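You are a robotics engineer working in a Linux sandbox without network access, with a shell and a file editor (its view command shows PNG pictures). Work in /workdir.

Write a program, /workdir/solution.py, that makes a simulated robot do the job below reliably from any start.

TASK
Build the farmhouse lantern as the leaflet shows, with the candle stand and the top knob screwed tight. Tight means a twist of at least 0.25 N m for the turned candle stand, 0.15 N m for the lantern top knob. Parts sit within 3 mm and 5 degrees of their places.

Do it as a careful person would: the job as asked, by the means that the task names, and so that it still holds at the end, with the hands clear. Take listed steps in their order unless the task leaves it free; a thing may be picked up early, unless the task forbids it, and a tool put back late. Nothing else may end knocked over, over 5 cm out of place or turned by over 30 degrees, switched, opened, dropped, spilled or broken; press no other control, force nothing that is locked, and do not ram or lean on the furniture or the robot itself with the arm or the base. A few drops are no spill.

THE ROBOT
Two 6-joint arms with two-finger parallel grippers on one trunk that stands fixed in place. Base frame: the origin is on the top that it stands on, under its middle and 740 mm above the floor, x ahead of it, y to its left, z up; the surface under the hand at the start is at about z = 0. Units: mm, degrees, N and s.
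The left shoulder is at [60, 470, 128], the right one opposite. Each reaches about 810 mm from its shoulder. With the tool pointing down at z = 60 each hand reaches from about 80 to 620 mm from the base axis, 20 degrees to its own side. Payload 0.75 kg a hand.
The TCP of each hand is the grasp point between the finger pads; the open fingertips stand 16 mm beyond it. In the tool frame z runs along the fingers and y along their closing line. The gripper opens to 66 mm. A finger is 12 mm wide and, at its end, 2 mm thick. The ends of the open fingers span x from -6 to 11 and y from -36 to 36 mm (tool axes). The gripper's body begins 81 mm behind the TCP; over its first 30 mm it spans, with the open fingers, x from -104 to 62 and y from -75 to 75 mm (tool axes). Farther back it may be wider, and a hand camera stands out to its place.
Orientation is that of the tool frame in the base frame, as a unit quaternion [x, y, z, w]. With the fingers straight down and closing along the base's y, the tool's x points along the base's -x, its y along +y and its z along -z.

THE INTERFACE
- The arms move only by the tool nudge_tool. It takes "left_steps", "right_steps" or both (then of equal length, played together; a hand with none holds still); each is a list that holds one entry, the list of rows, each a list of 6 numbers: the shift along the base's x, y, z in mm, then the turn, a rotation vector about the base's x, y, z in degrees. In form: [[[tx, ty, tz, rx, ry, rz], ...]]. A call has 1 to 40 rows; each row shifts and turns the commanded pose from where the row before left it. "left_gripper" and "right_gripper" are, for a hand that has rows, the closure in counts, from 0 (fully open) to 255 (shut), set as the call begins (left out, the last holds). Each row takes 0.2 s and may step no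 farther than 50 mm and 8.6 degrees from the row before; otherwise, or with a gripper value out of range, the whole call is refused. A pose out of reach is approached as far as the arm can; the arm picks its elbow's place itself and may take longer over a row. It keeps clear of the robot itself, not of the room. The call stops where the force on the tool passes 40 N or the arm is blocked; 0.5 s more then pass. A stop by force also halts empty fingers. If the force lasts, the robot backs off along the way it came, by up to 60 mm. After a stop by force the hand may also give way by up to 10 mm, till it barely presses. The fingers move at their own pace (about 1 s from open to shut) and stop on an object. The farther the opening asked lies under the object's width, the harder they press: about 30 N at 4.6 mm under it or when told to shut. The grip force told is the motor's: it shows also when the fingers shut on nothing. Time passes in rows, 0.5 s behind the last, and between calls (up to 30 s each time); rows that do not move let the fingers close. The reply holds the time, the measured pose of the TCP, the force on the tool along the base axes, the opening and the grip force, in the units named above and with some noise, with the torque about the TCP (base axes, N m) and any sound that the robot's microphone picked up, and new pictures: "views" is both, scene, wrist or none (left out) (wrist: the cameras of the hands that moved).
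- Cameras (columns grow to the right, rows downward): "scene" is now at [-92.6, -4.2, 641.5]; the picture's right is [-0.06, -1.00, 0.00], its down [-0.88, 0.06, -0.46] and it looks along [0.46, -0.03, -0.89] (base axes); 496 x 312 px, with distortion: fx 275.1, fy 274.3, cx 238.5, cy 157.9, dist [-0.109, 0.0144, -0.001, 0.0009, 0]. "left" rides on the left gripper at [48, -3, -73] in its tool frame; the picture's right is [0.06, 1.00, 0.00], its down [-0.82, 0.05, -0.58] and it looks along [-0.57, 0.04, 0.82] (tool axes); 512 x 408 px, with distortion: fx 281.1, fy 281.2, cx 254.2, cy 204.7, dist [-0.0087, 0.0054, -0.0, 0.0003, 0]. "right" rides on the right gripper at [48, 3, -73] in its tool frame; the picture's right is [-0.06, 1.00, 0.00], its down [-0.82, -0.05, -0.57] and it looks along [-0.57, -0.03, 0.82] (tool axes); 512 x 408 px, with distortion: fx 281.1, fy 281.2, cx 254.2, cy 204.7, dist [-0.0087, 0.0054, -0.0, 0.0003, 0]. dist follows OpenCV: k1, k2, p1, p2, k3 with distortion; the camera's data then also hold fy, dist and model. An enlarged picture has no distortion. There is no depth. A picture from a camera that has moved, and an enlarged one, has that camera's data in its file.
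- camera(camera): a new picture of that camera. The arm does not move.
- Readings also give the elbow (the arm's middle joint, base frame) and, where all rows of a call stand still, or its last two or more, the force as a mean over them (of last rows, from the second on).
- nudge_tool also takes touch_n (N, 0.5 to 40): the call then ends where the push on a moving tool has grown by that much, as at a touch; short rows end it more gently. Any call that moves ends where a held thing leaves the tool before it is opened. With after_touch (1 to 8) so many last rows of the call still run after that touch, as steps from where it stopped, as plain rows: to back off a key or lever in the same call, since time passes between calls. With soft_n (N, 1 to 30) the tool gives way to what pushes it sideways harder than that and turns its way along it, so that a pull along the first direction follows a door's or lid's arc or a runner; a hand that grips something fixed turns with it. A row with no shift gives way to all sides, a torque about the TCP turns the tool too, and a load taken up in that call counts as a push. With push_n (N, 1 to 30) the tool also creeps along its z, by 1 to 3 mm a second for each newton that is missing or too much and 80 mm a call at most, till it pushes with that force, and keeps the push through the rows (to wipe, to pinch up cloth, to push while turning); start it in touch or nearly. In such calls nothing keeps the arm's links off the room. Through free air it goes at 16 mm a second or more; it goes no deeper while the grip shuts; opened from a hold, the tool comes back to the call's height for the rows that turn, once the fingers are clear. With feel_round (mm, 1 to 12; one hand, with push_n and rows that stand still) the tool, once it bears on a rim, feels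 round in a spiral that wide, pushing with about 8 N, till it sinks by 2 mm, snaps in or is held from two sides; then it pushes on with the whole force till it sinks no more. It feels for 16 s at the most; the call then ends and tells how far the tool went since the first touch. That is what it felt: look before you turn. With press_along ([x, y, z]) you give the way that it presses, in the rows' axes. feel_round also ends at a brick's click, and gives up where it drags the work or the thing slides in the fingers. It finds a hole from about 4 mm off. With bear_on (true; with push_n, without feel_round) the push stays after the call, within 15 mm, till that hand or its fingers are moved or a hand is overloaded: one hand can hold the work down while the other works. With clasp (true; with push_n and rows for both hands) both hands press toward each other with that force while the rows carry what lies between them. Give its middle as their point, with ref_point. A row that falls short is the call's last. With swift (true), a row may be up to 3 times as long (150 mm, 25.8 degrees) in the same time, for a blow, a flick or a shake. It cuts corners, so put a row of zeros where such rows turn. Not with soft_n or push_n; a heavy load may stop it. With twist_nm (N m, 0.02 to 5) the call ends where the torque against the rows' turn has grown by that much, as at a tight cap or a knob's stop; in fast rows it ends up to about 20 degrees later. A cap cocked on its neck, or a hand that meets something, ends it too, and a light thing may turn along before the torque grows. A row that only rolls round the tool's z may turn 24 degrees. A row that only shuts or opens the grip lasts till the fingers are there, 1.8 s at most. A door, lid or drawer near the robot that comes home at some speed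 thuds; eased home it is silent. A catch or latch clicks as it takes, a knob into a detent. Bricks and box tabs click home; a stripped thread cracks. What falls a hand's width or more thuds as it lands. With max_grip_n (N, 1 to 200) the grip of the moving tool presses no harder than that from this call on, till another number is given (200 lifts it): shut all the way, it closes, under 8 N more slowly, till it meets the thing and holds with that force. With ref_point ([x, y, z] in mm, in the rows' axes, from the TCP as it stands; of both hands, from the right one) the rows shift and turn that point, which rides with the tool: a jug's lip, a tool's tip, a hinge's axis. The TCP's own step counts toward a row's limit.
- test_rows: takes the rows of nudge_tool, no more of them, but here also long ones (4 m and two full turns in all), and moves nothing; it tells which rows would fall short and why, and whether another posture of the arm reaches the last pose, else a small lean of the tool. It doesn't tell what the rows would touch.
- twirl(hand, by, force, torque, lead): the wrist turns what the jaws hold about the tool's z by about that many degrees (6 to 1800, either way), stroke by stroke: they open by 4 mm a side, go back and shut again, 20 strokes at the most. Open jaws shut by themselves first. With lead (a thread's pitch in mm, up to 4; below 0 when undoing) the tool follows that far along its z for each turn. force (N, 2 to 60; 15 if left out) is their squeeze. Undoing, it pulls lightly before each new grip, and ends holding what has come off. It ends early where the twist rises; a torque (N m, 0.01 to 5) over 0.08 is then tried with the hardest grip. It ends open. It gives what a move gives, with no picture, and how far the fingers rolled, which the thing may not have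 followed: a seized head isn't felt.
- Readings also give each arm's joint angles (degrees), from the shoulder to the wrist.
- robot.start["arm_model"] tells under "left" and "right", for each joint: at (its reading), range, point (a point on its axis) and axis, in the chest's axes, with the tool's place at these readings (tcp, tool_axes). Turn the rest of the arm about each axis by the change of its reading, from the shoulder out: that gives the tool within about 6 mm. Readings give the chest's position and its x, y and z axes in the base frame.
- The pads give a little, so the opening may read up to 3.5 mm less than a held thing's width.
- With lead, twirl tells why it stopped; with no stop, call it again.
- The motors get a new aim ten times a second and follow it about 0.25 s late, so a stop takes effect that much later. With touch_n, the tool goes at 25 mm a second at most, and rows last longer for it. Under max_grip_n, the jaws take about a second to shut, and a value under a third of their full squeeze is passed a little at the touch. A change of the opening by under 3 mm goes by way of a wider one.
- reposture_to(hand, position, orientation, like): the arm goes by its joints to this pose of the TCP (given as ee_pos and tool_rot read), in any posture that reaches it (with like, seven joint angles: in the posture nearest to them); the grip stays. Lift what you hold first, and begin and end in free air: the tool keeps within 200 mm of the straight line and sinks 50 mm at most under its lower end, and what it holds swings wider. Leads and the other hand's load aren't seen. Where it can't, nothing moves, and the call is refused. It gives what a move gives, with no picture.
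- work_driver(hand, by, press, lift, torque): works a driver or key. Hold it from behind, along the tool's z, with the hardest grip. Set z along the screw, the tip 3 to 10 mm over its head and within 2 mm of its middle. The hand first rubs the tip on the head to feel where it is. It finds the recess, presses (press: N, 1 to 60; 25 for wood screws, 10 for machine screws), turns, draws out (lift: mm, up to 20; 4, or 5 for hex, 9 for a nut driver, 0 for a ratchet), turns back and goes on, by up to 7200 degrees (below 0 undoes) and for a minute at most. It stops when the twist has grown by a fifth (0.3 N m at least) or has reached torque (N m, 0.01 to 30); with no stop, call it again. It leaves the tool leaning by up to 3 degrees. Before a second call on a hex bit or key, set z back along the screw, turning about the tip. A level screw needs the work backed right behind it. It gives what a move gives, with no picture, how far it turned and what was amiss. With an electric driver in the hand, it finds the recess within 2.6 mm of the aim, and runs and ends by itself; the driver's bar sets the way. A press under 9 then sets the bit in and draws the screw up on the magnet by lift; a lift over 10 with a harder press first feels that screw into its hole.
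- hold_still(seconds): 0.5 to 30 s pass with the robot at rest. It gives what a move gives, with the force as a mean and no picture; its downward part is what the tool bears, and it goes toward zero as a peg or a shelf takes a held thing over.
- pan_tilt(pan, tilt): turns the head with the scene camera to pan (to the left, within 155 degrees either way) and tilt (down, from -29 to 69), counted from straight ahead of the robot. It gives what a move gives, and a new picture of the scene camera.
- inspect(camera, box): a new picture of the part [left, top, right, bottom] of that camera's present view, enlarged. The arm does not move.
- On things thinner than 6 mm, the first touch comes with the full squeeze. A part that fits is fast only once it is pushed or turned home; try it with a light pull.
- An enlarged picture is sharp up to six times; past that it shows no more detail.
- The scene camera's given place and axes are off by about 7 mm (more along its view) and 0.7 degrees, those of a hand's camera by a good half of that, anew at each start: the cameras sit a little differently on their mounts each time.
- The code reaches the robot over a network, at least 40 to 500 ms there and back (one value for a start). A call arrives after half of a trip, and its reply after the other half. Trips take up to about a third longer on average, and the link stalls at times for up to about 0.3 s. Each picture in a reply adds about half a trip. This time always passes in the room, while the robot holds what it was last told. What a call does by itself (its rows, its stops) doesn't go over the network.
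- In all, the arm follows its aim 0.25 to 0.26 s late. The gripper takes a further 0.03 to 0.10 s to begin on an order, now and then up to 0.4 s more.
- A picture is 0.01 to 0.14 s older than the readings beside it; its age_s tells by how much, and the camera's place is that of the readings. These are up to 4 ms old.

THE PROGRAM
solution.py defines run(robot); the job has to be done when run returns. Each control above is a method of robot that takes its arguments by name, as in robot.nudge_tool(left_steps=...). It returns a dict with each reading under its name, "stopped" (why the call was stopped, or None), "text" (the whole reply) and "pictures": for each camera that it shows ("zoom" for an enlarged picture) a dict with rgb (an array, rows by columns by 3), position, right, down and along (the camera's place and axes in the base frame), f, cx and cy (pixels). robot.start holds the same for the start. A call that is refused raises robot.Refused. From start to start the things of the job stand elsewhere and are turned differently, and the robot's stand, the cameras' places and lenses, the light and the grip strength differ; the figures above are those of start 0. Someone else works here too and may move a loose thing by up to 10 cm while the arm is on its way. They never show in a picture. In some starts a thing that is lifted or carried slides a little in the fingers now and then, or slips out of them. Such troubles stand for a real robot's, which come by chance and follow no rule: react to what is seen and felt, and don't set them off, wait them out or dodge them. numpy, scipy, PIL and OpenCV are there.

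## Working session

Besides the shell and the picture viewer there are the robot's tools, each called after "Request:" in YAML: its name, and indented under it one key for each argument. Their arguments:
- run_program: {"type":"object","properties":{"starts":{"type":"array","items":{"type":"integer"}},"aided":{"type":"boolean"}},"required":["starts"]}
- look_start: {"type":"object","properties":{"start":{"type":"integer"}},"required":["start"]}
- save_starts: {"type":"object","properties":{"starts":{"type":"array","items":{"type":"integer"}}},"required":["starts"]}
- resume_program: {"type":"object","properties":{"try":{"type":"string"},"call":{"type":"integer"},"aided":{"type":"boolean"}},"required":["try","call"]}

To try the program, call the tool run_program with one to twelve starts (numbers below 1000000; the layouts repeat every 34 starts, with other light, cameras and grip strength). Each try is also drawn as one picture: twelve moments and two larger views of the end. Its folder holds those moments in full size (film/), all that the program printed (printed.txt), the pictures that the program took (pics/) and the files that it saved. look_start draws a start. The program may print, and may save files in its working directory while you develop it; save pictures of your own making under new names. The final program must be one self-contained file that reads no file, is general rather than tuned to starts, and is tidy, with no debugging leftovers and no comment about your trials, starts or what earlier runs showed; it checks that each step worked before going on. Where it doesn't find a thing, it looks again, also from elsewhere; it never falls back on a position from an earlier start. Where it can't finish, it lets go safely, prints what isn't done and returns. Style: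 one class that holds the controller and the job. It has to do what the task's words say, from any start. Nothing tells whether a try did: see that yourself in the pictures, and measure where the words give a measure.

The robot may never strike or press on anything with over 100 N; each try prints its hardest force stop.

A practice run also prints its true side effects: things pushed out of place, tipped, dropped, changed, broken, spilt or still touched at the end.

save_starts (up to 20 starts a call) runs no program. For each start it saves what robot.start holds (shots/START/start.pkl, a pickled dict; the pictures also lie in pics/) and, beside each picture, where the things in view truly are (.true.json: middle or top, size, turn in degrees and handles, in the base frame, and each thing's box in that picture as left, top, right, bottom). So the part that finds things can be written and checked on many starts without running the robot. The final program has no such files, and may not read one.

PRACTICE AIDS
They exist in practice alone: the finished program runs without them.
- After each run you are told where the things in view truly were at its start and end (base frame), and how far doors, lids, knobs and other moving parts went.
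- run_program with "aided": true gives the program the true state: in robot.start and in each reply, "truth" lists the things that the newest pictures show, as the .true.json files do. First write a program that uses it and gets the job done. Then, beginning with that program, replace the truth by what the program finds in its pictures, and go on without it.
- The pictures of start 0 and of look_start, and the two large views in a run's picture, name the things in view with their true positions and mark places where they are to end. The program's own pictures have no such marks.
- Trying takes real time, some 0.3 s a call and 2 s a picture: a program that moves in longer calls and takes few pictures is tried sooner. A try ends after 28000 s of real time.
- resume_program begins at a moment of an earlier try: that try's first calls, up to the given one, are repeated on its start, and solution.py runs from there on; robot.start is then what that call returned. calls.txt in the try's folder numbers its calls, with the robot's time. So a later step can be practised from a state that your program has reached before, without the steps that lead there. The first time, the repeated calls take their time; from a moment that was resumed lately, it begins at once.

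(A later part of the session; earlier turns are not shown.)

```bash
cd /workdir && sed -n 262,336p src/e_job.py && cat src/g_top.py
```

```text
    def route(self, arm, goal, opening):
        """Corners of a free way from the present posture to the goal, by way of other postures where needed."""
        ends = np.array([arm.aim, goal])
        end_gaps, end_places = self.all_gaps(arm, ends, opening, True), arm.pose_at(ends)[:, :3, 3]

        def free(start, end, caution):
            joints = np.linspace(start, end, int(np.abs(end - start).max() / 2) + 2)
            away = np.linalg.norm(arm.pose_at(joints)[:, None, :3, 3] - end_places, axis=2)
            needed = (np.minimum(end_gaps, 15 * caution) - 2 + 0.2 * caution * away[..., None]).min(axis=1)
            needed = np.minimum(needed, 15 + 10 * caution)
            return all((self.all_gaps(arm, joints[part], opening, True) >= needed[part]).all()
                       for part in (slice(first, None, 4) for first in (1, 3, 0, 2) if first < len(joints)))

        if end_gaps[1].min() < -4:
            raise Mishap(f"something is in the way of the {arm.name} arm")
        if free(*ends, 1.0):
            return ends
        exits = arm.joints_for(np.concatenate([shifted(backed(arm.pose_at(ends), back), rise * UP)
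                                               for back in (0, 30, 70, 130) for rise in (0, 40, 100, 200) if back + rise]))
        exits = np.vstack([exits[arm.strain(exits) < 12], arm.home])
        exits = exits[self.gaps(arm, exits, opening, True) > end_gaps.min()]
        for spread, caution in ((0.5, 1.0), (1.0, 0.6), (1.5, 0.3)):
            between = ends[0] + self.random.random((120, 1)) * (ends[1] - ends[0]) - [0, 15 * spread, 0, 0, 0, 0]
            between += self.random.normal(size=(120, 6)) * [20, 20, 20, 20, 20, 15] * spread
            between = between[arm.strain(between) < 6]
            nodes = np.vstack([ends, exits, between[self.gaps(arm, between, opening, True) > 17 + 10 * caution]])
            lengths = np.linalg.norm((nodes[:, None] - nodes) * [1.5, 1.5, 1.2, 0.6, 0.6, 0.4], axis=2) + 10
            tested = np.zeros(lengths.shape, bool)
            for _ in range(250):
                previous, way = dijkstra(lengths, indices=1, return_predecessors=True)[1], [0]
                while way[-1] != 1 and previous[way[-1]] >= 0:
                    way.append(previous[way[-1]])
                for a, b in zip(way, way[1:]):
                    if not tested[a, b] and not free(nodes[a], nodes[b], caution):
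                        lengths[a, b] = lengths[b, a] = 0
                        break
                    tested[a, b] = tested[b, a] = True
                else:
                    if way[-1] == 1:
                        return nodes[way]
                    break
        raise Mishap(f"no free way for the {arm.name} arm")

    def travel(self, arm, goal, opening=None):
        """Takes an arm to a posture, clear of everything. First the other arm makes room, and the fingers are set."""
        other = self.arms[arm is self.left]
        if goal is not arm.home and other.away:
            self.travel(other, other.home)
        if opening and abs(opening - arm.opening) > 1.5:
            if min(self.gaps(arm, arm.joints[None], width)[0] for width in np.linspace(arm.opening, opening, 4)) < 6:
                self.travel(arm, arm.home)
            self.drive({arm: [arm.aim] * int(abs(opening - arm.opening) / 14 + 1)}, opening)
        for _ in range(3):
            if self.drive({arm: arm.paced(self.route(arm, goal, opening or arm.opening), 0.8 if arm.load else 1.0)}):
                raise Mishap(f"the {arm.name} arm met something on its way")
            if np.abs(arm.joints - goal).max() < 15:
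                return
        raise Mishap(f"the {arm.name} arm does not get there")

    # ------------------------------------------------------------ looking

    def picture(self, camera, points, margin=12.0):
        """An enlarged view of those of the points that the camera can see."""
        wide = {arm.camera: arm.lens for arm in self.arms}.get(camera, self.scene_lens)
        size, local = np.array(wide["rgb"].shape[1::-1]), apply(inverse(camera.pose), points)
        depth = np.maximum(local[:, 2:], 20)
        slopes = np.clip(local[:, :2] / depth, -1.1, 1.1)
        squared = (slopes ** 2).sum(axis=1, keepdims=True)
        pixels = slopes * (1 + wide["dist"][0] * squared + wide["dist"][1] * squared ** 2) * wide["f"] + [wide["cx"], wide["cy"]]
        spare = margin * wide["f"] / depth
        low, high = np.clip((pixels - spare).min(axis=0), 0, size), np.clip((pixels + spare).max(axis=0), 0, size)
        half = size / 2 * max(((high - low) / size).max(), 1 / 6)
        middle = np.clip((low + high) / 2, half, size - half)
        reply = self.call("inspect", camera=camera.name, box=np.r_[middle - half, middle + half].round(1).tolist())
        return View(reply["pictures"]["zoom"], camera)
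    # ------------------------------------------------------------ checking and recovering

    def clear_hands(self):
        """Sets down what a hand holds, unless that is in its guide, and takes both arms out of the way."""
        for arm in self.arms:
            body = arm.load
            if body and any(self.guided(body, seat) for seat in self.seats(body.name)):
                self.lose(body)
                self.release(arm, body)
            elif body:
                if self.gaps(arm, arm.joints[None], arm.opening, True)[0] < 15:
                    self.retreat(arm, (PARTS[body.name].clear + 15) * UP)
                self.sight_load(arm)
                self.set_down(arm, [arm.source] * (self.ground(arm.source[:3, 3]) < FLOOR_TOP) + self.spots(body, 9))
            elif arm.away and self.gaps(arm, arm.joints[None], arm.opening)[0] < 15:
                self.grip(arm, min(arm.opening + 12, 66))
                self.retreat(arm, -40 * arm.hand.pose[:3, 2])
        for arm in self.arms:
            if arm.away:
                self.travel(arm, arm.home)

    def glimpse(self, body, spread):
        """How clearly the scene camera shows a part in the lantern, how many points of its outline, and its pose."""
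        view, known = self.picture_of(self.scene, [body], 10 + 2 * spread[2]), body.local
        outlines = self.fit_anew([(view, body)], {body: spread}, tries=10, scatter=spread)
        result, body.local = (clarity(outlines), len(outlines[0].points), body.local), known
        return result

    def examine(self, body):
        """Tells from close looks with the hands' cameras whether a part is in the lantern."""
        for arm in sorted(self.arms, key=lambda arm: np.linalg.norm(arm.shoulder - body.middle)):
            there = False
            for joints in varied(self.viewpoints(arm, body.middle, (15, 30, 45), (body.size + 130, body.size + 170)), 2):
                arm.bias = np.zeros(6)
                self.travel(arm, joints, 66)
                if there := self.shows(arm, body):
                    break
            self.travel(arm, arm.home)
            if there:
                return True
        return False

    def review(self):
        """Checks that the parts which could have come out of the lantern again are still in their places."""
        self.look_at_floor()
        for body in self.built[:0:-1]:
            if self.part(KEEPERS[body.name]) or self.glimpse(body, [0.7, 0.7, 1, 0.7, 0.7, 0.7])[0] > 0.11:
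                continue
            if not self.examine(body):
                self.lose(body)

    def search_seats(self, name):
        """Looks whether a part that was lost near the lantern has come to rest in its guide."""
        for seat in self.seats(name):
            if self.missing(name) and np.linalg.norm((self.lost.get(name, UP) - self.floor.place)[:2]) < 110:
                body = Node(name, seat.pose, SHAPES[name])
                self.install(body, seat)
                clear, count, body.local = self.glimpse(body, [0.7, 0.7, PARTS[name].entry / 3, 1, 1, 1])
                if (clear < 0.02 and count > 100) or not self.examine(body):
                    self.forget(body)
                elif not self.seated(body, seat):
                    self.forget(body)
                    body.attach(None)
                    self.loose.append(body)

    def recover(self):
        """After a mishap: frees the hands, and finds out anew where everything is."""
        self.clear_hands()
        self.review()
        self.search_seats(self.undone()[0])
        self.resurvey()
        self.scout()

    # ------------------------------------------------------------ the job as a whole

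    def undone(self):
        """The steps of the leaflet that are still to do, in their order."""
        done = collections.Counter(body.name for body in self.built if body.name not in SCREWS or body in self.tight)
        return [name for index, name in enumerate(STEPS) if done[name] < STEPS[:index + 1].count(name)]

    def work_on(self, name):
        """Takes a step of the leaflet, or prepares it."""
        if name in SCREWS and self.part(name):
            return self.screw(self.part(name))
        bodies = [body for body in self.loose if body.name == name]
        if not bodies:
            raise Mishap(f"the {name} was not found")
        bodies.sort(key=lambda body: np.linalg.norm(body.middle - self.floor.place))
        costs = np.array([min(self.pick_costs(arm, body).min() for arm in self.arms) for body in bodies])
        body = bodies[np.argmax(costs <= costs.min() + 2)]
        self.look_at_floor()
        cost, angle = self.best_turn(body) if name == "rib" else (np.inf, 0)
        if angle and cost < AWKWARD + 4:
            return self.turn_floor(angle)
        carry = self.best_carry(body, self.seats(name))
        cost, arm, grasp, pose = self.best_relay(body) if carry[0] > AWKWARD else carry
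        if cost + 4 < carry[0]:
            self.pick(arm, body, grasp)
            self.lift(arm)
            return self.set_down(arm, [pose])
        cost, arm, grasp, seat = carry
        if arm is None:
            self.doubt(body)
            raise Mishap(f"no hand can take the {name} to its place")
        self.pick(arm, body, grasp)
        return self.put(arm, seat)

    def assemble(self):
        """Works through the leaflet. A step that goes wrong is tried again, in another way where there is one."""
        rounds, mishap = collections.Counter(), None
        while steps := self.undone():
            rounds[len(steps)] += 1
            if rounds[len(steps)] > 12:
                raise mishap or Mishap(f"no headway is made with the {steps[0]}")
            try:
                if mishap:
                    self.recover()
                    mishap = None
                for name in self.undone()[:1]:
                    self.work_on(name)
                if len(self.undone()) < len(steps):
                    self.setbacks.clear()
                if not self.undone():
                    self.clear_hands()
                    self.review()
            except Mishap as trouble:
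                mishap = trouble
                self.setbacks += [arm.hand.pose for arm in self.arms if arm.away]

    def prepare(self):
        """Surveys the table and calibrates the cameras and the arms; where that fails, with the head turned otherwise."""
        for pan, tilt in ((0, 58), (6, 54), (-6, 62)):
            try:
                self.survey(pan, tilt)
                self.calibrate_cameras()
                self.calibrate_arms()
                return self.scout()
            except Mishap as trouble:
                mishap = trouble
                self.clear_hands()
        raise mishap

    def build(self):
        try:
            self.prepare()
            self.assemble()
        except Mishap as mishap:
            print(f"Giving up: {mishap}. Not done: {', '.join(self.undone())}.")
        with contextlib.suppress(Mishap):
            self.clear_hands()


def run(robot):
    LanternBuilder(robot).build()
```

```bash
cd /workdir && cat src/f_steps.py
```

```text
    # ------------------------------------------------------------ picking up

    def pick_costs(self, arm, body):
        """The cost of each grasp on the body."""
        hands = body.pose @ grasps(body.name)[0]
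        costs = self.costs(arm, [hands, backed(hands, 30), backed(hands, STANDOFF)], opening_for(body.name, 9),
                           close=[body] + self.built, ground=self.ground(body.middle))
        return costs + arm.strain(arm.joints_for(shifted(hands, 30 * UP))) / 2

    def put_costs(self, arm, body, seat, hands, pivots=()):
        """The cost of each grasp at a seat; also with the part pivoted between the pads by the given angles.

        The crown should not be hidden from the scene camera. Once it is held, it may be let go a little high."""
        hands = shifted(seat @ hands, LEEWAY * (body is arm.load) * UP)
        stages = [hands @ frame(PAD, rot_y(angle)) @ frame(-PAD) for angle in pivots]
        stages += [hands, backed(hands, 40), shifted(hands, (PARTS[body.name].clear + 12) * UP)]
        costs = self.costs(arm, stages, opening_for(body.name, 5), close=self.built, without=[body], ground=0)
        if len(self.ribs) == 4:
            sight = seat[:3, 3] + np.outer(range(10, 150, 15), unit(self.scene.place - seat[:3, 3]))
            gaps = hand_shape(PARTS[body.name].width).distance(apply(inverse(hands), sight).reshape(-1, 3))
            costs += np.clip(1 - gaps.reshape(costs.shape + (-1,)).min(axis=-1) / 4, 0, 1.5)
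        return costs

    def best_carry(self, body, seats):
        """The cheapest way to take a body to one of the seats: cost, arm, grasp and seat."""
        best = (np.inf, None, None, None)
        hands, drawbacks = grasps(body.name)
        for arm in self.arms:
            picks = self.pick_costs(arm, body)
            kinds = np.flatnonzero(np.isfinite(picks).any(axis=0))
            for seat in seats if len(kinds) else ():
                puts = self.put_costs(arm, body, seat.pose, hands[:, kinds], (-5, 5) if body.name == "rib" else ())
                costs = (picks.min(axis=0) + drawbacks)[kinds] + 1.5 * puts.min(axis=0)
                kind = kinds[costs.argmin()]
                if costs.min() < best[0]:
                    best = (costs.min(), arm, hands[picks[:, kind].argmin(), kind], seat)
        return best

    def sight_part(self, arm, body, reach, earlier=()):
        """Measures a part from the hand that is about to take it, with any earlier views of it. Returns the view."""
        view, before = self.picture_of(arm.camera, [body], reach + 4), body.pose
        body.pivot = body.shape.middle
        outlines = self.fit_anew([(view, body)], {body: [reach, reach, 2.5, 0.5, 0.5, 4]}, reach=reach, tries=4)
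        if body.name in self.lost and body in self.loose and not earlier:
            flat, body.pose = (1.15 * match(outlines), body.pose, outlines), before
            outlines = self.fit_anew([(view, body)], {body: ASKEW}, reach=reach, tries=30, scatter=ASKEW)
            _, body.pose, outlines = max(flat, (match(outlines), body.pose, outlines), key=lambda item: item[0])
        if outlines[0].support < 0.55 or outlines[0].strength < 0.04:
            body.pose = before
            if body in self.loose:
                self.doubt(body)
            raise Mishap(f"the {body.name} is not where it was")
        view.camera = Node(arm.name, arm.camera.pose)
        if earlier:
            self.fit([(each, body) for each in (view, *earlier)], {body: [2, 2, 2, 0.5, 0.5, 2]}, widths=(1, 0.6, 0.35))
        return view

    def sight_load(self, arm, slips=SLIPS):
        """Looks how the part sits in the fingers, and tells whether it has slipped. Only a clearly better match counts."""
        body, held, scene, fits = arm.load, arm.load.local, Node("scene", self.scene.pose), []
        views = [self.picture_of(arm.camera, [body], 10), self.picture_of(scene, [body], 25)]
        slips = [np.zeros(6), *promising(views, body, slips, self.screens, 4)]
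        for slip, spread, favour in [(slips[0], STEADY, 1.2)] + [(slip, IN_HAND, 1) for slip in slips]:
            body.local, scene.local = held, self.scene.pose
            body.nudge(slip)
            outlines = self.fit_anew([(view, body) for view in views], {body: spread, scene: LOCAL_SPREAD}, reach=3, tries=2)
            fits.append((favour * match(outlines), body.local))
        body.local = max(fits, key=lambda item: item[0])[1]
        return np.linalg.norm(body.drift(held) / [9, 9, 9, 15, 15, 15]) > 1

    def clasp(self, arm, body, grasp):
        self.settle(arm, body.pose @ grasp, 1.5)
        self.grip(arm, 0)
        if not PARTS[body.name].width - 6 < arm.opening < PARTS[body.name].width + 3:
            raise Mishap(f"the fingers did not get hold of the {body.name}")

    def hold(self, arm, body, grasp):
        """Notes a part as the hand's load. The pads have centred it and turned it flat to themselves."""
        body.attach(arm.hand)
        along = unit(grasp[2, :3] * [1, 0, 1])
        body.pivot, body.axes = apply(grasp, PAD), np.c_[np.cross([0, 1, 0], along), [0, 1, 0], along]
        drift, body.local = body.drift(inverse(grasp)), inverse(grasp)
        body.nudge(drift * [1, 0, 1, 0, 1, 0])
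        self.forget(body)
        self.loose.append(body)
        arm.load = body

    def pick(self, arm, body, grasp):
        """Takes hold of a loose part, if the grasp still suits it when it is seen from close by."""
        arm.bias, reckoned = np.zeros(6), body.middle
        self.travel(arm, arm.joints_for(backed(body.pose @ grasp, STANDOFF)), opening_for(body.name, 9))
        view = self.sight_part(arm, body, 20)
        hands = shifted(body.pose @ grasp, np.outer([0, 1], reckoned - body.middle) * [1, 1, 0])
        room = {"close": self.bodies, "without": [body], "ground": self.ground(body.middle) - 3}
        if self.gaps(arm, arm.joints_for(hands), arm.opening, **room).max() < -12:
            raise Mishap(f"the {body.name} lies otherwise than it seemed")
        self.settle(arm, backed(body.pose @ grasp, 24), 2.5)
        self.sight_part(arm, body, 4, [view])
        self.clasp(arm, body, grasp)
        arm.source = body.pose
        self.hold(arm, body, grasp)

    def lift(self, arm):
        self.retreat(arm, 70 * UP)
        if self.sight_load(arm):
            raise Mishap(f"the {arm.load.name} has slid in the fingers")

    # ------------------------------------------------------------ putting in place

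    def seats(self, name):
        """The places where a part may go next, each riding on what carries it."""
        part = PARTS[name]
        if name != "rib":
            return [Node(name, frame(part.seat * UP), parent=self.part(part.support))]
        seats = [Node(name, pose @ frame([MORTISE_RADIUS, 0, part.seat]), parent=self.floor)
                 for pose in turned(range(0, 360, 90))]
        return [seat for seat in seats if all(np.linalg.norm(seat.place - rib.place) > 30 for rib in self.ribs)]

    def observe(self, arm, body, spread):
        """Measures the hand and a part against what has been built, with the hand's camera and the scene camera.

        Each look begins with everything as it ought to be, so that no error is carried on. Returns the part's outlines."""
        others = [other for other in self.built if other is not body]
        for other in others[1:]:
            other.local = other.rest
        arm.bias = np.zeros(6)
        arm.hand.pose, high = arm.pose_at(arm.joints), self.part("block")
        near = self.picture_of(arm.camera, [body], 8)
        wide = self.picture_of(arm.camera, [high] if high else [self.floor] + self.ribs, 20 if high else 6)
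        scene = Node("scene", self.scene.pose)
        far = self.picture(scene, np.vstack([apply(body.pose, body.shape.corners), body.place - 40 * UP]), 25)
        free = {arm.hand: HAND_SPREAD, scene: LOCAL_SPREAD}
        free.update({other: WOBBLE[other.name] for other in others if other.name in WOBBLE})
        expected = {node: node.local for node in (*free, body)}
        plain = [other for other in others if other.name not in ("dish", "chimney", "ring")]
        self.fit([(view, other) for view in (wide, far) for other in plain], free, widths=(4, 2.5, 1.2))
        arm.hand.axes = axes_along(body.middle - arm.camera.place)
        self.fit_anew([(near, body), (far, body)], {body: spread, arm.hand: [0.2, 0.2, 2, FIXED, FIXED, FIXED]}, reach=3)
        arm.hand.axes = np.eye(3)
        outlines = self.fit([(view, other) for other in others + [body] for view in (near, wide, far)],
                            {**free, body: spread}, widths=(1.5, 0.8, 0.4), expected=expected)
        arm.bias = step_between(expected[arm.hand], arm.hand.pose)
        return outlines[-3:]

    def holding(self, arm, seat, height, offset=(0, 0)):
        """The hand's pose that has its load that high over a seat."""
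        return seat.pose @ frame([*offset, height]) @ inverse(arm.load.local)

    def hover(self, arm, seat, height, within, offset=(0, 0)):
        self.settle(arm, self.holding(arm, seat, height, offset), within, arm.load.local[:3, 3])

    def height_over(self, arm, seat):
        """Looks how high the load is over its seat. A slip along its axis is noted; a lean is left to its guide."""
        before = arm.load.local
        self.sight_load(arm, np.outer([-6, 6], np.eye(6)[2]))
        arm.load.local = before @ frame(apply(inverse(before), arm.load.local[:3, 3]) * UP)
        return seat.locate(arm.load)[2]

    def lower(self, arm, seat, height, speed, offset):
        """Lowers the load toward that height over its seat, and tells the height that it has reached."""
        self.glide(arm, self.holding(arm, seat, height, offset), speed, pressing=True, touch_n=20)
        return self.height_over(arm, seat)

    def wiggle(self, arm, seat, height, offset):
        """Turns the load to and fro while it is aimed at that height, so that it slides down a chamfer."""
        poses = seat.pose @ frame([*offset, height], rot_z(4 * np.sin(np.arange(1, 17) * np.pi / 4)))
        self.drive({arm: arm.joints_for(poses @ inverse(arm.load.local))}, pressing=True)
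        return self.height_over(arm, seat)

    def sink(self, arm, seat, height, enough, speed, offset):
        """Lowers the load, with a wiggle where it stays higher than enough, and tells the height that it has reached."""
        reached = self.lower(arm, seat, height, speed, offset)
        return reached if reached < enough else self.wiggle(arm, seat, height - 2, offset)

    def approach(self, arm, seat):
        """Brings the load over its seat, turned as suits the arm best; anew if it has slipped or the lantern has moved."""
        body, part = arm.load, PARTS[arm.load.name]
        turns = symmetries(body.name)
        arm.bias = np.zeros(6)
        for _ in range(4):
            costs = self.put_costs(arm, body, seat.pose, turns @ inverse(body.local))
            if not np.isfinite(costs).any():
                break
            seat.local = seat.local @ turns[costs.argmin()]
            goals = arm.joints_for(np.array([self.holding(arm, seat, part.clear + rise) for rise in (30, 21, 12)]))
            self.travel(arm, goals[np.isfinite(arm.strain(goals)).argmax()])
            if not self.sight_load(arm) and self.look_at_floor() < 6:
                self.observe(arm, body, IN_HAND)
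                if part.clear > part.entry:
                    self.hover(arm, seat, part.clear + 7, 2.0)
                    self.observe(arm, body, IN_HAND)
                    self.hover(arm, seat, part.clear + 5, 1.5)
                    if self.glide(arm, self.holding(arm, seat, part.entry + 7), 0.15, touch_n=20):
                        raise Mishap(f"something is in the way of the {body.name}")
                return
        raise Mishap(f"the {body.name} cannot be put in place as it is held")

    def push_home(self, arm, seat, offset=(0, 0)):
        """Takes the load down its guide, and tells the height that it has reached."""
        rest = resting_height(arm.load.name)
        return self.sink(arm, seat, rest - 5, rest + 2, 0.15, offset)

    def caught(self, arm):
        """Pulls lightly at the knob, and tells whether the roof comes along, as it does once the thread has caught."""
        roof, spread, start = self.part("roof"), [0.5, 0.5, 5, 1, 1, FIXED], arm.pose_at(arm.aim)
        before = self.glimpse(roof, spread)[2]
        self.glide(arm, shifted(arm.hand.pose, 7 * UP), 0.3)
        if self.glimpse(roof, spread)[2][2, 3] < before[2, 3] + 3:
            return False
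        self.glide(arm, start, 0.06, pressing=True, touch_n=20)
        return True

    def enter(self, arm, seat):
        """Takes the load into its guide and down to where it rests. Where it sticks, it is eased and aimed anew.

        The hand's camera sees distance worst, so later tries aim nearer and farther."""
        body, part = arm.load, PARTS[arm.load.name]
        rest, height = resting_height(body.name), part.entry
        deep_enough = rest + 1.7 if body.name in SCREWS else min(part.entry / 2, 12)
        for attempt, farther in enumerate((0, 0, 1.5, -1.5, 3, -3)):
            self.hover(arm, seat, height + 5, 2.0)
            if attempt:
                self.look_at_floor()
            self.observe(arm, body, IN_HAND)
            if not np.isfinite(self.put_costs(arm, body, seat.pose, inverse(body.local)[None])[0]):
                raise Mishap(f"the {body.name} has turned too far in the fingers")
            offset = -farther * unit(seat.locate(arm.camera)[:2])
            self.hover(arm, seat, height + 3, 1.0, offset)
            inside = height + 1 - 0.6 * part.probe
            height = self.sink(arm, seat, max(height - part.probe, rest - 5), inside, 0.06, offset)
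            if height < inside:
                height = self.push_home(arm, seat, offset)
            if height > deep_enough or body.name == "knob":
                self.observe(arm, body, IN_HAND)
                height = min(seat.locate(body)[2], part.entry)
            if height < deep_enough and np.hypot(*seat.locate(body)[:2]) < (2.3 if body.name == "knob" else 6):
                return
            if body.name == "knob" and self.caught(arm):
                return
            height = part.entry if height < deep_enough else height
            self.glide(arm, self.holding(arm, seat, height + 5, offset), 0.3)
        raise Mishap(f"the {body.name} does not go in")

    def release(self, arm, body, distance=40):
        arm.load = None
        self.grip(arm, opening_for(body.name, 5))
        self.retreat(arm, -distance * arm.hand.pose[:3, 2])

    def shows(self, arm, body):
        """Measures a part that is thought to be in the lantern, and tells whether it is there at all."""
        before = body.local
        outlines = self.observe(arm, body, [0.2, 0.2, 2, 1, 1, 1] if body.name == "rib" else [1, 1, 2, 2, 2, 1])
        if clarity(outlines) > (0.07 if body.shape.rough else 0.1):
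            return True
        body.local = before
        return False

    def seated(self, body, seat, leeway=2.3):
        return seat.locate(body)[2] < resting_height(body.name) + leeway and lean_of(inverse(seat.pose) @ body.pose) < 4

    def install(self, body, seat, height=0.0):
        """Notes a part as resting on its seat, or as that high over it if that is higher."""
        body.attach(seat.parent)
        body.rest, body.pivot = shifted(seat.local, resting_height(body.name) * UP), 10 * UP
        body.local = shifted(seat.local, max(height, resting_height(body.name)) * UP)
        self.forget(body)
        self.built.append(body)

    def leave(self, arm, seat):
        """Lets go of the load in its place. Where it stays high, the hand takes it again and works it down."""
        body, grasp = arm.load, inverse(arm.load.local)
        for leeway in (2.3, 3.0, 4.0):
            if not arm.load:
                self.clasp(arm, body, grasp)
                self.hold(arm, body, grasp)
                self.wiggle(arm, seat, resting_height(body.name) - 10, (0, 0))
            self.install(body, seat, seat.locate(body)[2] / 2)
            self.release(arm, body)
            if not self.shows(arm, body):
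                break
            if self.seated(body, seat, leeway):
                body.local = body.rest
                return
        self.lose(body)
        raise Mishap(f"the {body.name} does not sit in its place")

    def guided(self, body, seat):
        """Whether the body is in the guide of that seat."""
        *across, height = seat.locate(body)
        return np.hypot(*across) < 4 and -15 < height < PARTS[body.name].entry - 2

    def put(self, arm, seat):
        """Puts the part that the hand has taken hold of in its place. It may be in its guide already."""
        if self.guided(arm.load, seat):
            turns = seat.pose @ symmetries(arm.load.name)
            seat.pose = turns[(turns[:, :3, 0] @ arm.load.pose[:3, 0]).argmax()]
            self.push_home(arm, seat)
        else:
            self.lift(arm)
            self.approach(arm, seat)
            self.enter(arm, seat)
        self.leave(arm, seat)

    def spots(self, body, count):
        """Free places on the table, well apart and handy for both arms, at which a part may be set down."""
        places = box(range(130, 470, 30), range(-420, 421, 30), [0])
        room = self.room_at(places, [body])
        order = np.argsort(np.linalg.norm(places - [250, 0, 0], axis=1) - 3 * np.minimum(room - body.size, 60))
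        chosen = []
        for place in places[order[room[order] > body.size + 10]]:
            if len(chosen) < count and all(np.linalg.norm(place - other) > 100 for other in chosen):
                chosen.append(place)
        poses = rests(body.name)[0]
        return [shifted(poses[len(poses) // 2], place + self.ground(place) * UP) for place in chosen]

    def set_down(self, arm, poses):
        """Puts the load down on the table, in the first of these poses of it that the hand can give it."""
        body = arm.load
        for rise, pose in itertools.product((0, LEEWAY, 3 * LEEWAY), poses):
            hands = shifted(pose, rise * UP) @ symmetries(body.name) @ inverse(body.local)
            costs = self.costs(arm, [hands, backed(hands, 40), shifted(hands, 30 * UP)], opening_for(body.name, 5),
                               close=[body], ground=self.ground(apply(pose, body.shape.middle)) - 1.5)
            if np.isfinite(costs).any():
                break
        else:
            raise Mishap(f"the {body.name} cannot be set down")
        hand = hands[costs.argmin()]
        pose = shifted(hand @ body.local, -rise * UP)
        self.travel(arm, arm.joints_for(shifted(hand, 30 * UP)))
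        self.settle(arm, shifted(hand, 12 * UP), 3)
        self.glide(arm, shifted(hand, -2 * UP), 0.2, pressing=True)
        body.attach(None)
        body.pose = pose
        self.release(arm, body)

    def best_relay(self, body):
        """The cheapest way to a place on the table from which a part is easier to put in: cost, arm, grasp and place."""
        best, own = (np.inf, None, None, None), body.pose
        for pose in self.spots(body, 7):
            cost, arm, grasp, _ = self.best_carry(body, [Node(body.name, pose)])
            if cost < best[0]:
                body.pose = pose
                cost += self.best_turn(body)[0] if body.name == "rib" else self.best_carry(body, self.seats(body.name))[0]
                body.pose = own
                best = min(best, (cost, arm, grasp, pose), key=lambda item: item[0])
        return best

    # ------------------------------------------------------------ turning

    def swing(self, arm, axis, angle, weight, speed, shift=np.zeros(3), **options):
        """Turns the hand clockwise about an upright axis that rides on it, while it presses down with that force.

        Tells whether it was stopped, and how far it has turned."""
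        shares, start = np.linspace(0, 1, int(angle / 5) + 2), arm.pose_at(arm.aim)
        path = arm.joints_for(shifted(swung(start, apply(start, axis), -angle * shares), shares[:, None] * shift))
        fine = (np.abs(np.diff(path, axis=0, prepend=path[:1])) < 25) & (path > arm.LOW - 4) & (path < arm.HIGH + 4)
        path = path[np.logical_and.accumulate(fine.all(axis=1))]
        if len(path) < 2:
            return None, 0.0
        rows = arm.paced(path, speed)
        stopped = self.drive({arm: np.vstack([rows[:1], arm.bearing(rows, weight)])}, pressing=True, **options)
        return stopped, angle * shares[np.abs(path - arm.joints).sum(axis=1).argmin()]

    def best_stroke(self, body, wanted):
        """The arm and the grasp that can turn a screwed part farthest toward the wanted angle, and how far that is."""
        hands = frame(PARTS[body.name].grip * UP, tool(0, np.arange(0, 81, 10))) @ frame(-PAD * UP)
        hands = turned(range(0, -360, -10))[:, None] @ hands
        poses, opening = body.pose @ hands, opening_for(body.name, 9)
        strokes = []
        for arm in self.arms:
            starts, costs = (self.costs(arm, [poses, backed(poses, 30)], opening, close=self.built, without=ignored)
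                             for ignored in ([body], self.built))
            joints = arm.joints_for(poses)
            smooth = np.abs(np.roll(joints, -1, axis=0) - joints).max(axis=2) < 22
            for limit, fewest, drawback in ((3.5, 4, 0), (9, 2, 500)):
                for first, kind in np.argwhere(starts < limit):
                    run = np.roll(costs[:, kind], -first)
                    count = np.argmin(np.r_[(run[1:] < limit) & np.roll(smooth[:, kind], -first)[:-1], False])
                    angle = min(10 * count, wanted)
                    worth = angle - 10 * (run[:int(angle / 10) + 1].mean() + starts[first, kind]) - 5 * kind
                    if count >= fewest:
                        strokes.append((worth - drawback, arm, hands[first, kind], angle))
        if not strokes:
            raise Mishap(f"no hand can turn the {body.name}")
        return max(strokes, key=lambda stroke: stroke[0])[1:]

    def take_to_turn(self, body, wanted):
        """Takes hold of a screwed part. Returns the arm, the part's axis in the hand, and how far the hand can turn."""
        arm, grasp, angle = self.best_stroke(body, wanted)
        seated = body.local
        try:
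            self.travel(arm, arm.joints_for(backed(body.pose @ grasp, 30)), opening_for(body.name, 9))
            self.sight_part(arm, body, 5)
            self.clasp(arm, body, grasp)
            return arm, apply(inverse(arm.hand.pose), body.place) * [1, 0, 1], angle
        finally:
            body.local = seated

    def stroke(self, body, wanted):
        """Turns a screwed part on by one stroke, and pulls it further where it resists.

        Tells how far it turned freely, and whether it then held against the twist."""
        *_, twist, weight = SCREWS[body.name]
        arm, axis, angle = self.take_to_turn(body, wanted)
        before = self.floor.pose
        stopped, angle = self.swing(arm, axis, angle - 12, weight, 1.3 if wanted > 90 else 0.5, twist_nm=twist)
        if stopped:
            self.swing(arm, axis, 20, weight, 0.25)
        self.release(arm, body, 30)
        self.look_at_floor()
        along = -step_between(before, self.floor.pose)[5]
        return max(angle - along, 0), bool(stopped) or along > 15

    def screw(self, body):
        """Screws a part down till it has gone the thread's length and holds against the twist in stroke after stroke."""
        name, thread, seat = body.name, SCREWS[body.name], frame(PARTS[body.name].seat * UP)
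        firm = 0
        while firm < (2 if self.wound[name] > 0.8 * thread.turn else 6):
            angle, held = self.stroke(body, 90 if firm else 372)
            firm = held + firm * (held and angle < 45)
            self.wound[name] += max(angle, 10)
            body.local = body.rest = shifted(seat, thread.height * max(1 - self.wound[name] / thread.turn, 0) * UP)
            if self.wound[name] > 1.6 * thread.turn:
                break
        body.local = body.rest = seat
        if not self.shows(max(self.arms, key=lambda arm: arm.away), body) or body.local[2, 3] > seat[2, 3] + 2.5:
            self.wound[name] = 0.5 * thread.turn
            raise Mishap(f"the {name} is not screwed down")
        body.local = seat
        self.tight.append(body)

    def berth(self):
        """A free place for the lantern, close to where it first stood, that the arms reach well."""
        places = self.site + np.array([radius * level(angle) for radius in (0, 14, 27, 40) for angle in range(0, 360, 20)])
        cramped = np.maximum(118 - self.room_at(places, self.built), 0)
        return places[(np.linalg.norm(places - HANDY, axis=1) + 5 * cramped).argmin()]

    def turn_floor(self, wanted):
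        """Turns the lantern clockwise by its candle stand, which that keeps tight."""
        stand = self.part("stand")
        arm, axis, angle = self.take_to_turn(stand, wanted)
        before, shift = arm.hand.pose, np.clip(self.berth() - self.floor.place, -22, 22) * min(angle / 60, 1)
        self.swing(arm, axis, angle + 7, 1.0, 0.7, shift)
        self.floor.pose = frame(apply(arm.hand.pose, axis) * [1, 1, 0],
                                rot_z(step_between(before, arm.hand.pose)[5]) @ self.floor.pose[:3, :3])
        self.release(arm, stand, 45)
        self.look_at_floor()

    def best_turn(self, rib):
        """The cost of putting a rib in, and how far the lantern should first be turned clockwise for that."""
        own, seats, costs = self.floor.pose, self.seats("rib"), {}
        for angle in range(0, 360, 15):
            if min(costs.values(), default=np.inf) > 2.5 + angle / 90:
                self.floor.pose = swung(own, own[:3, 3], [-angle])[0]
                costs[angle] = self.best_carry(rib, seats)[0] + 2 * (angle > 0) + angle / 90
        self.floor.pose = own
        return min((cost, angle) for angle, cost in costs.items())
```

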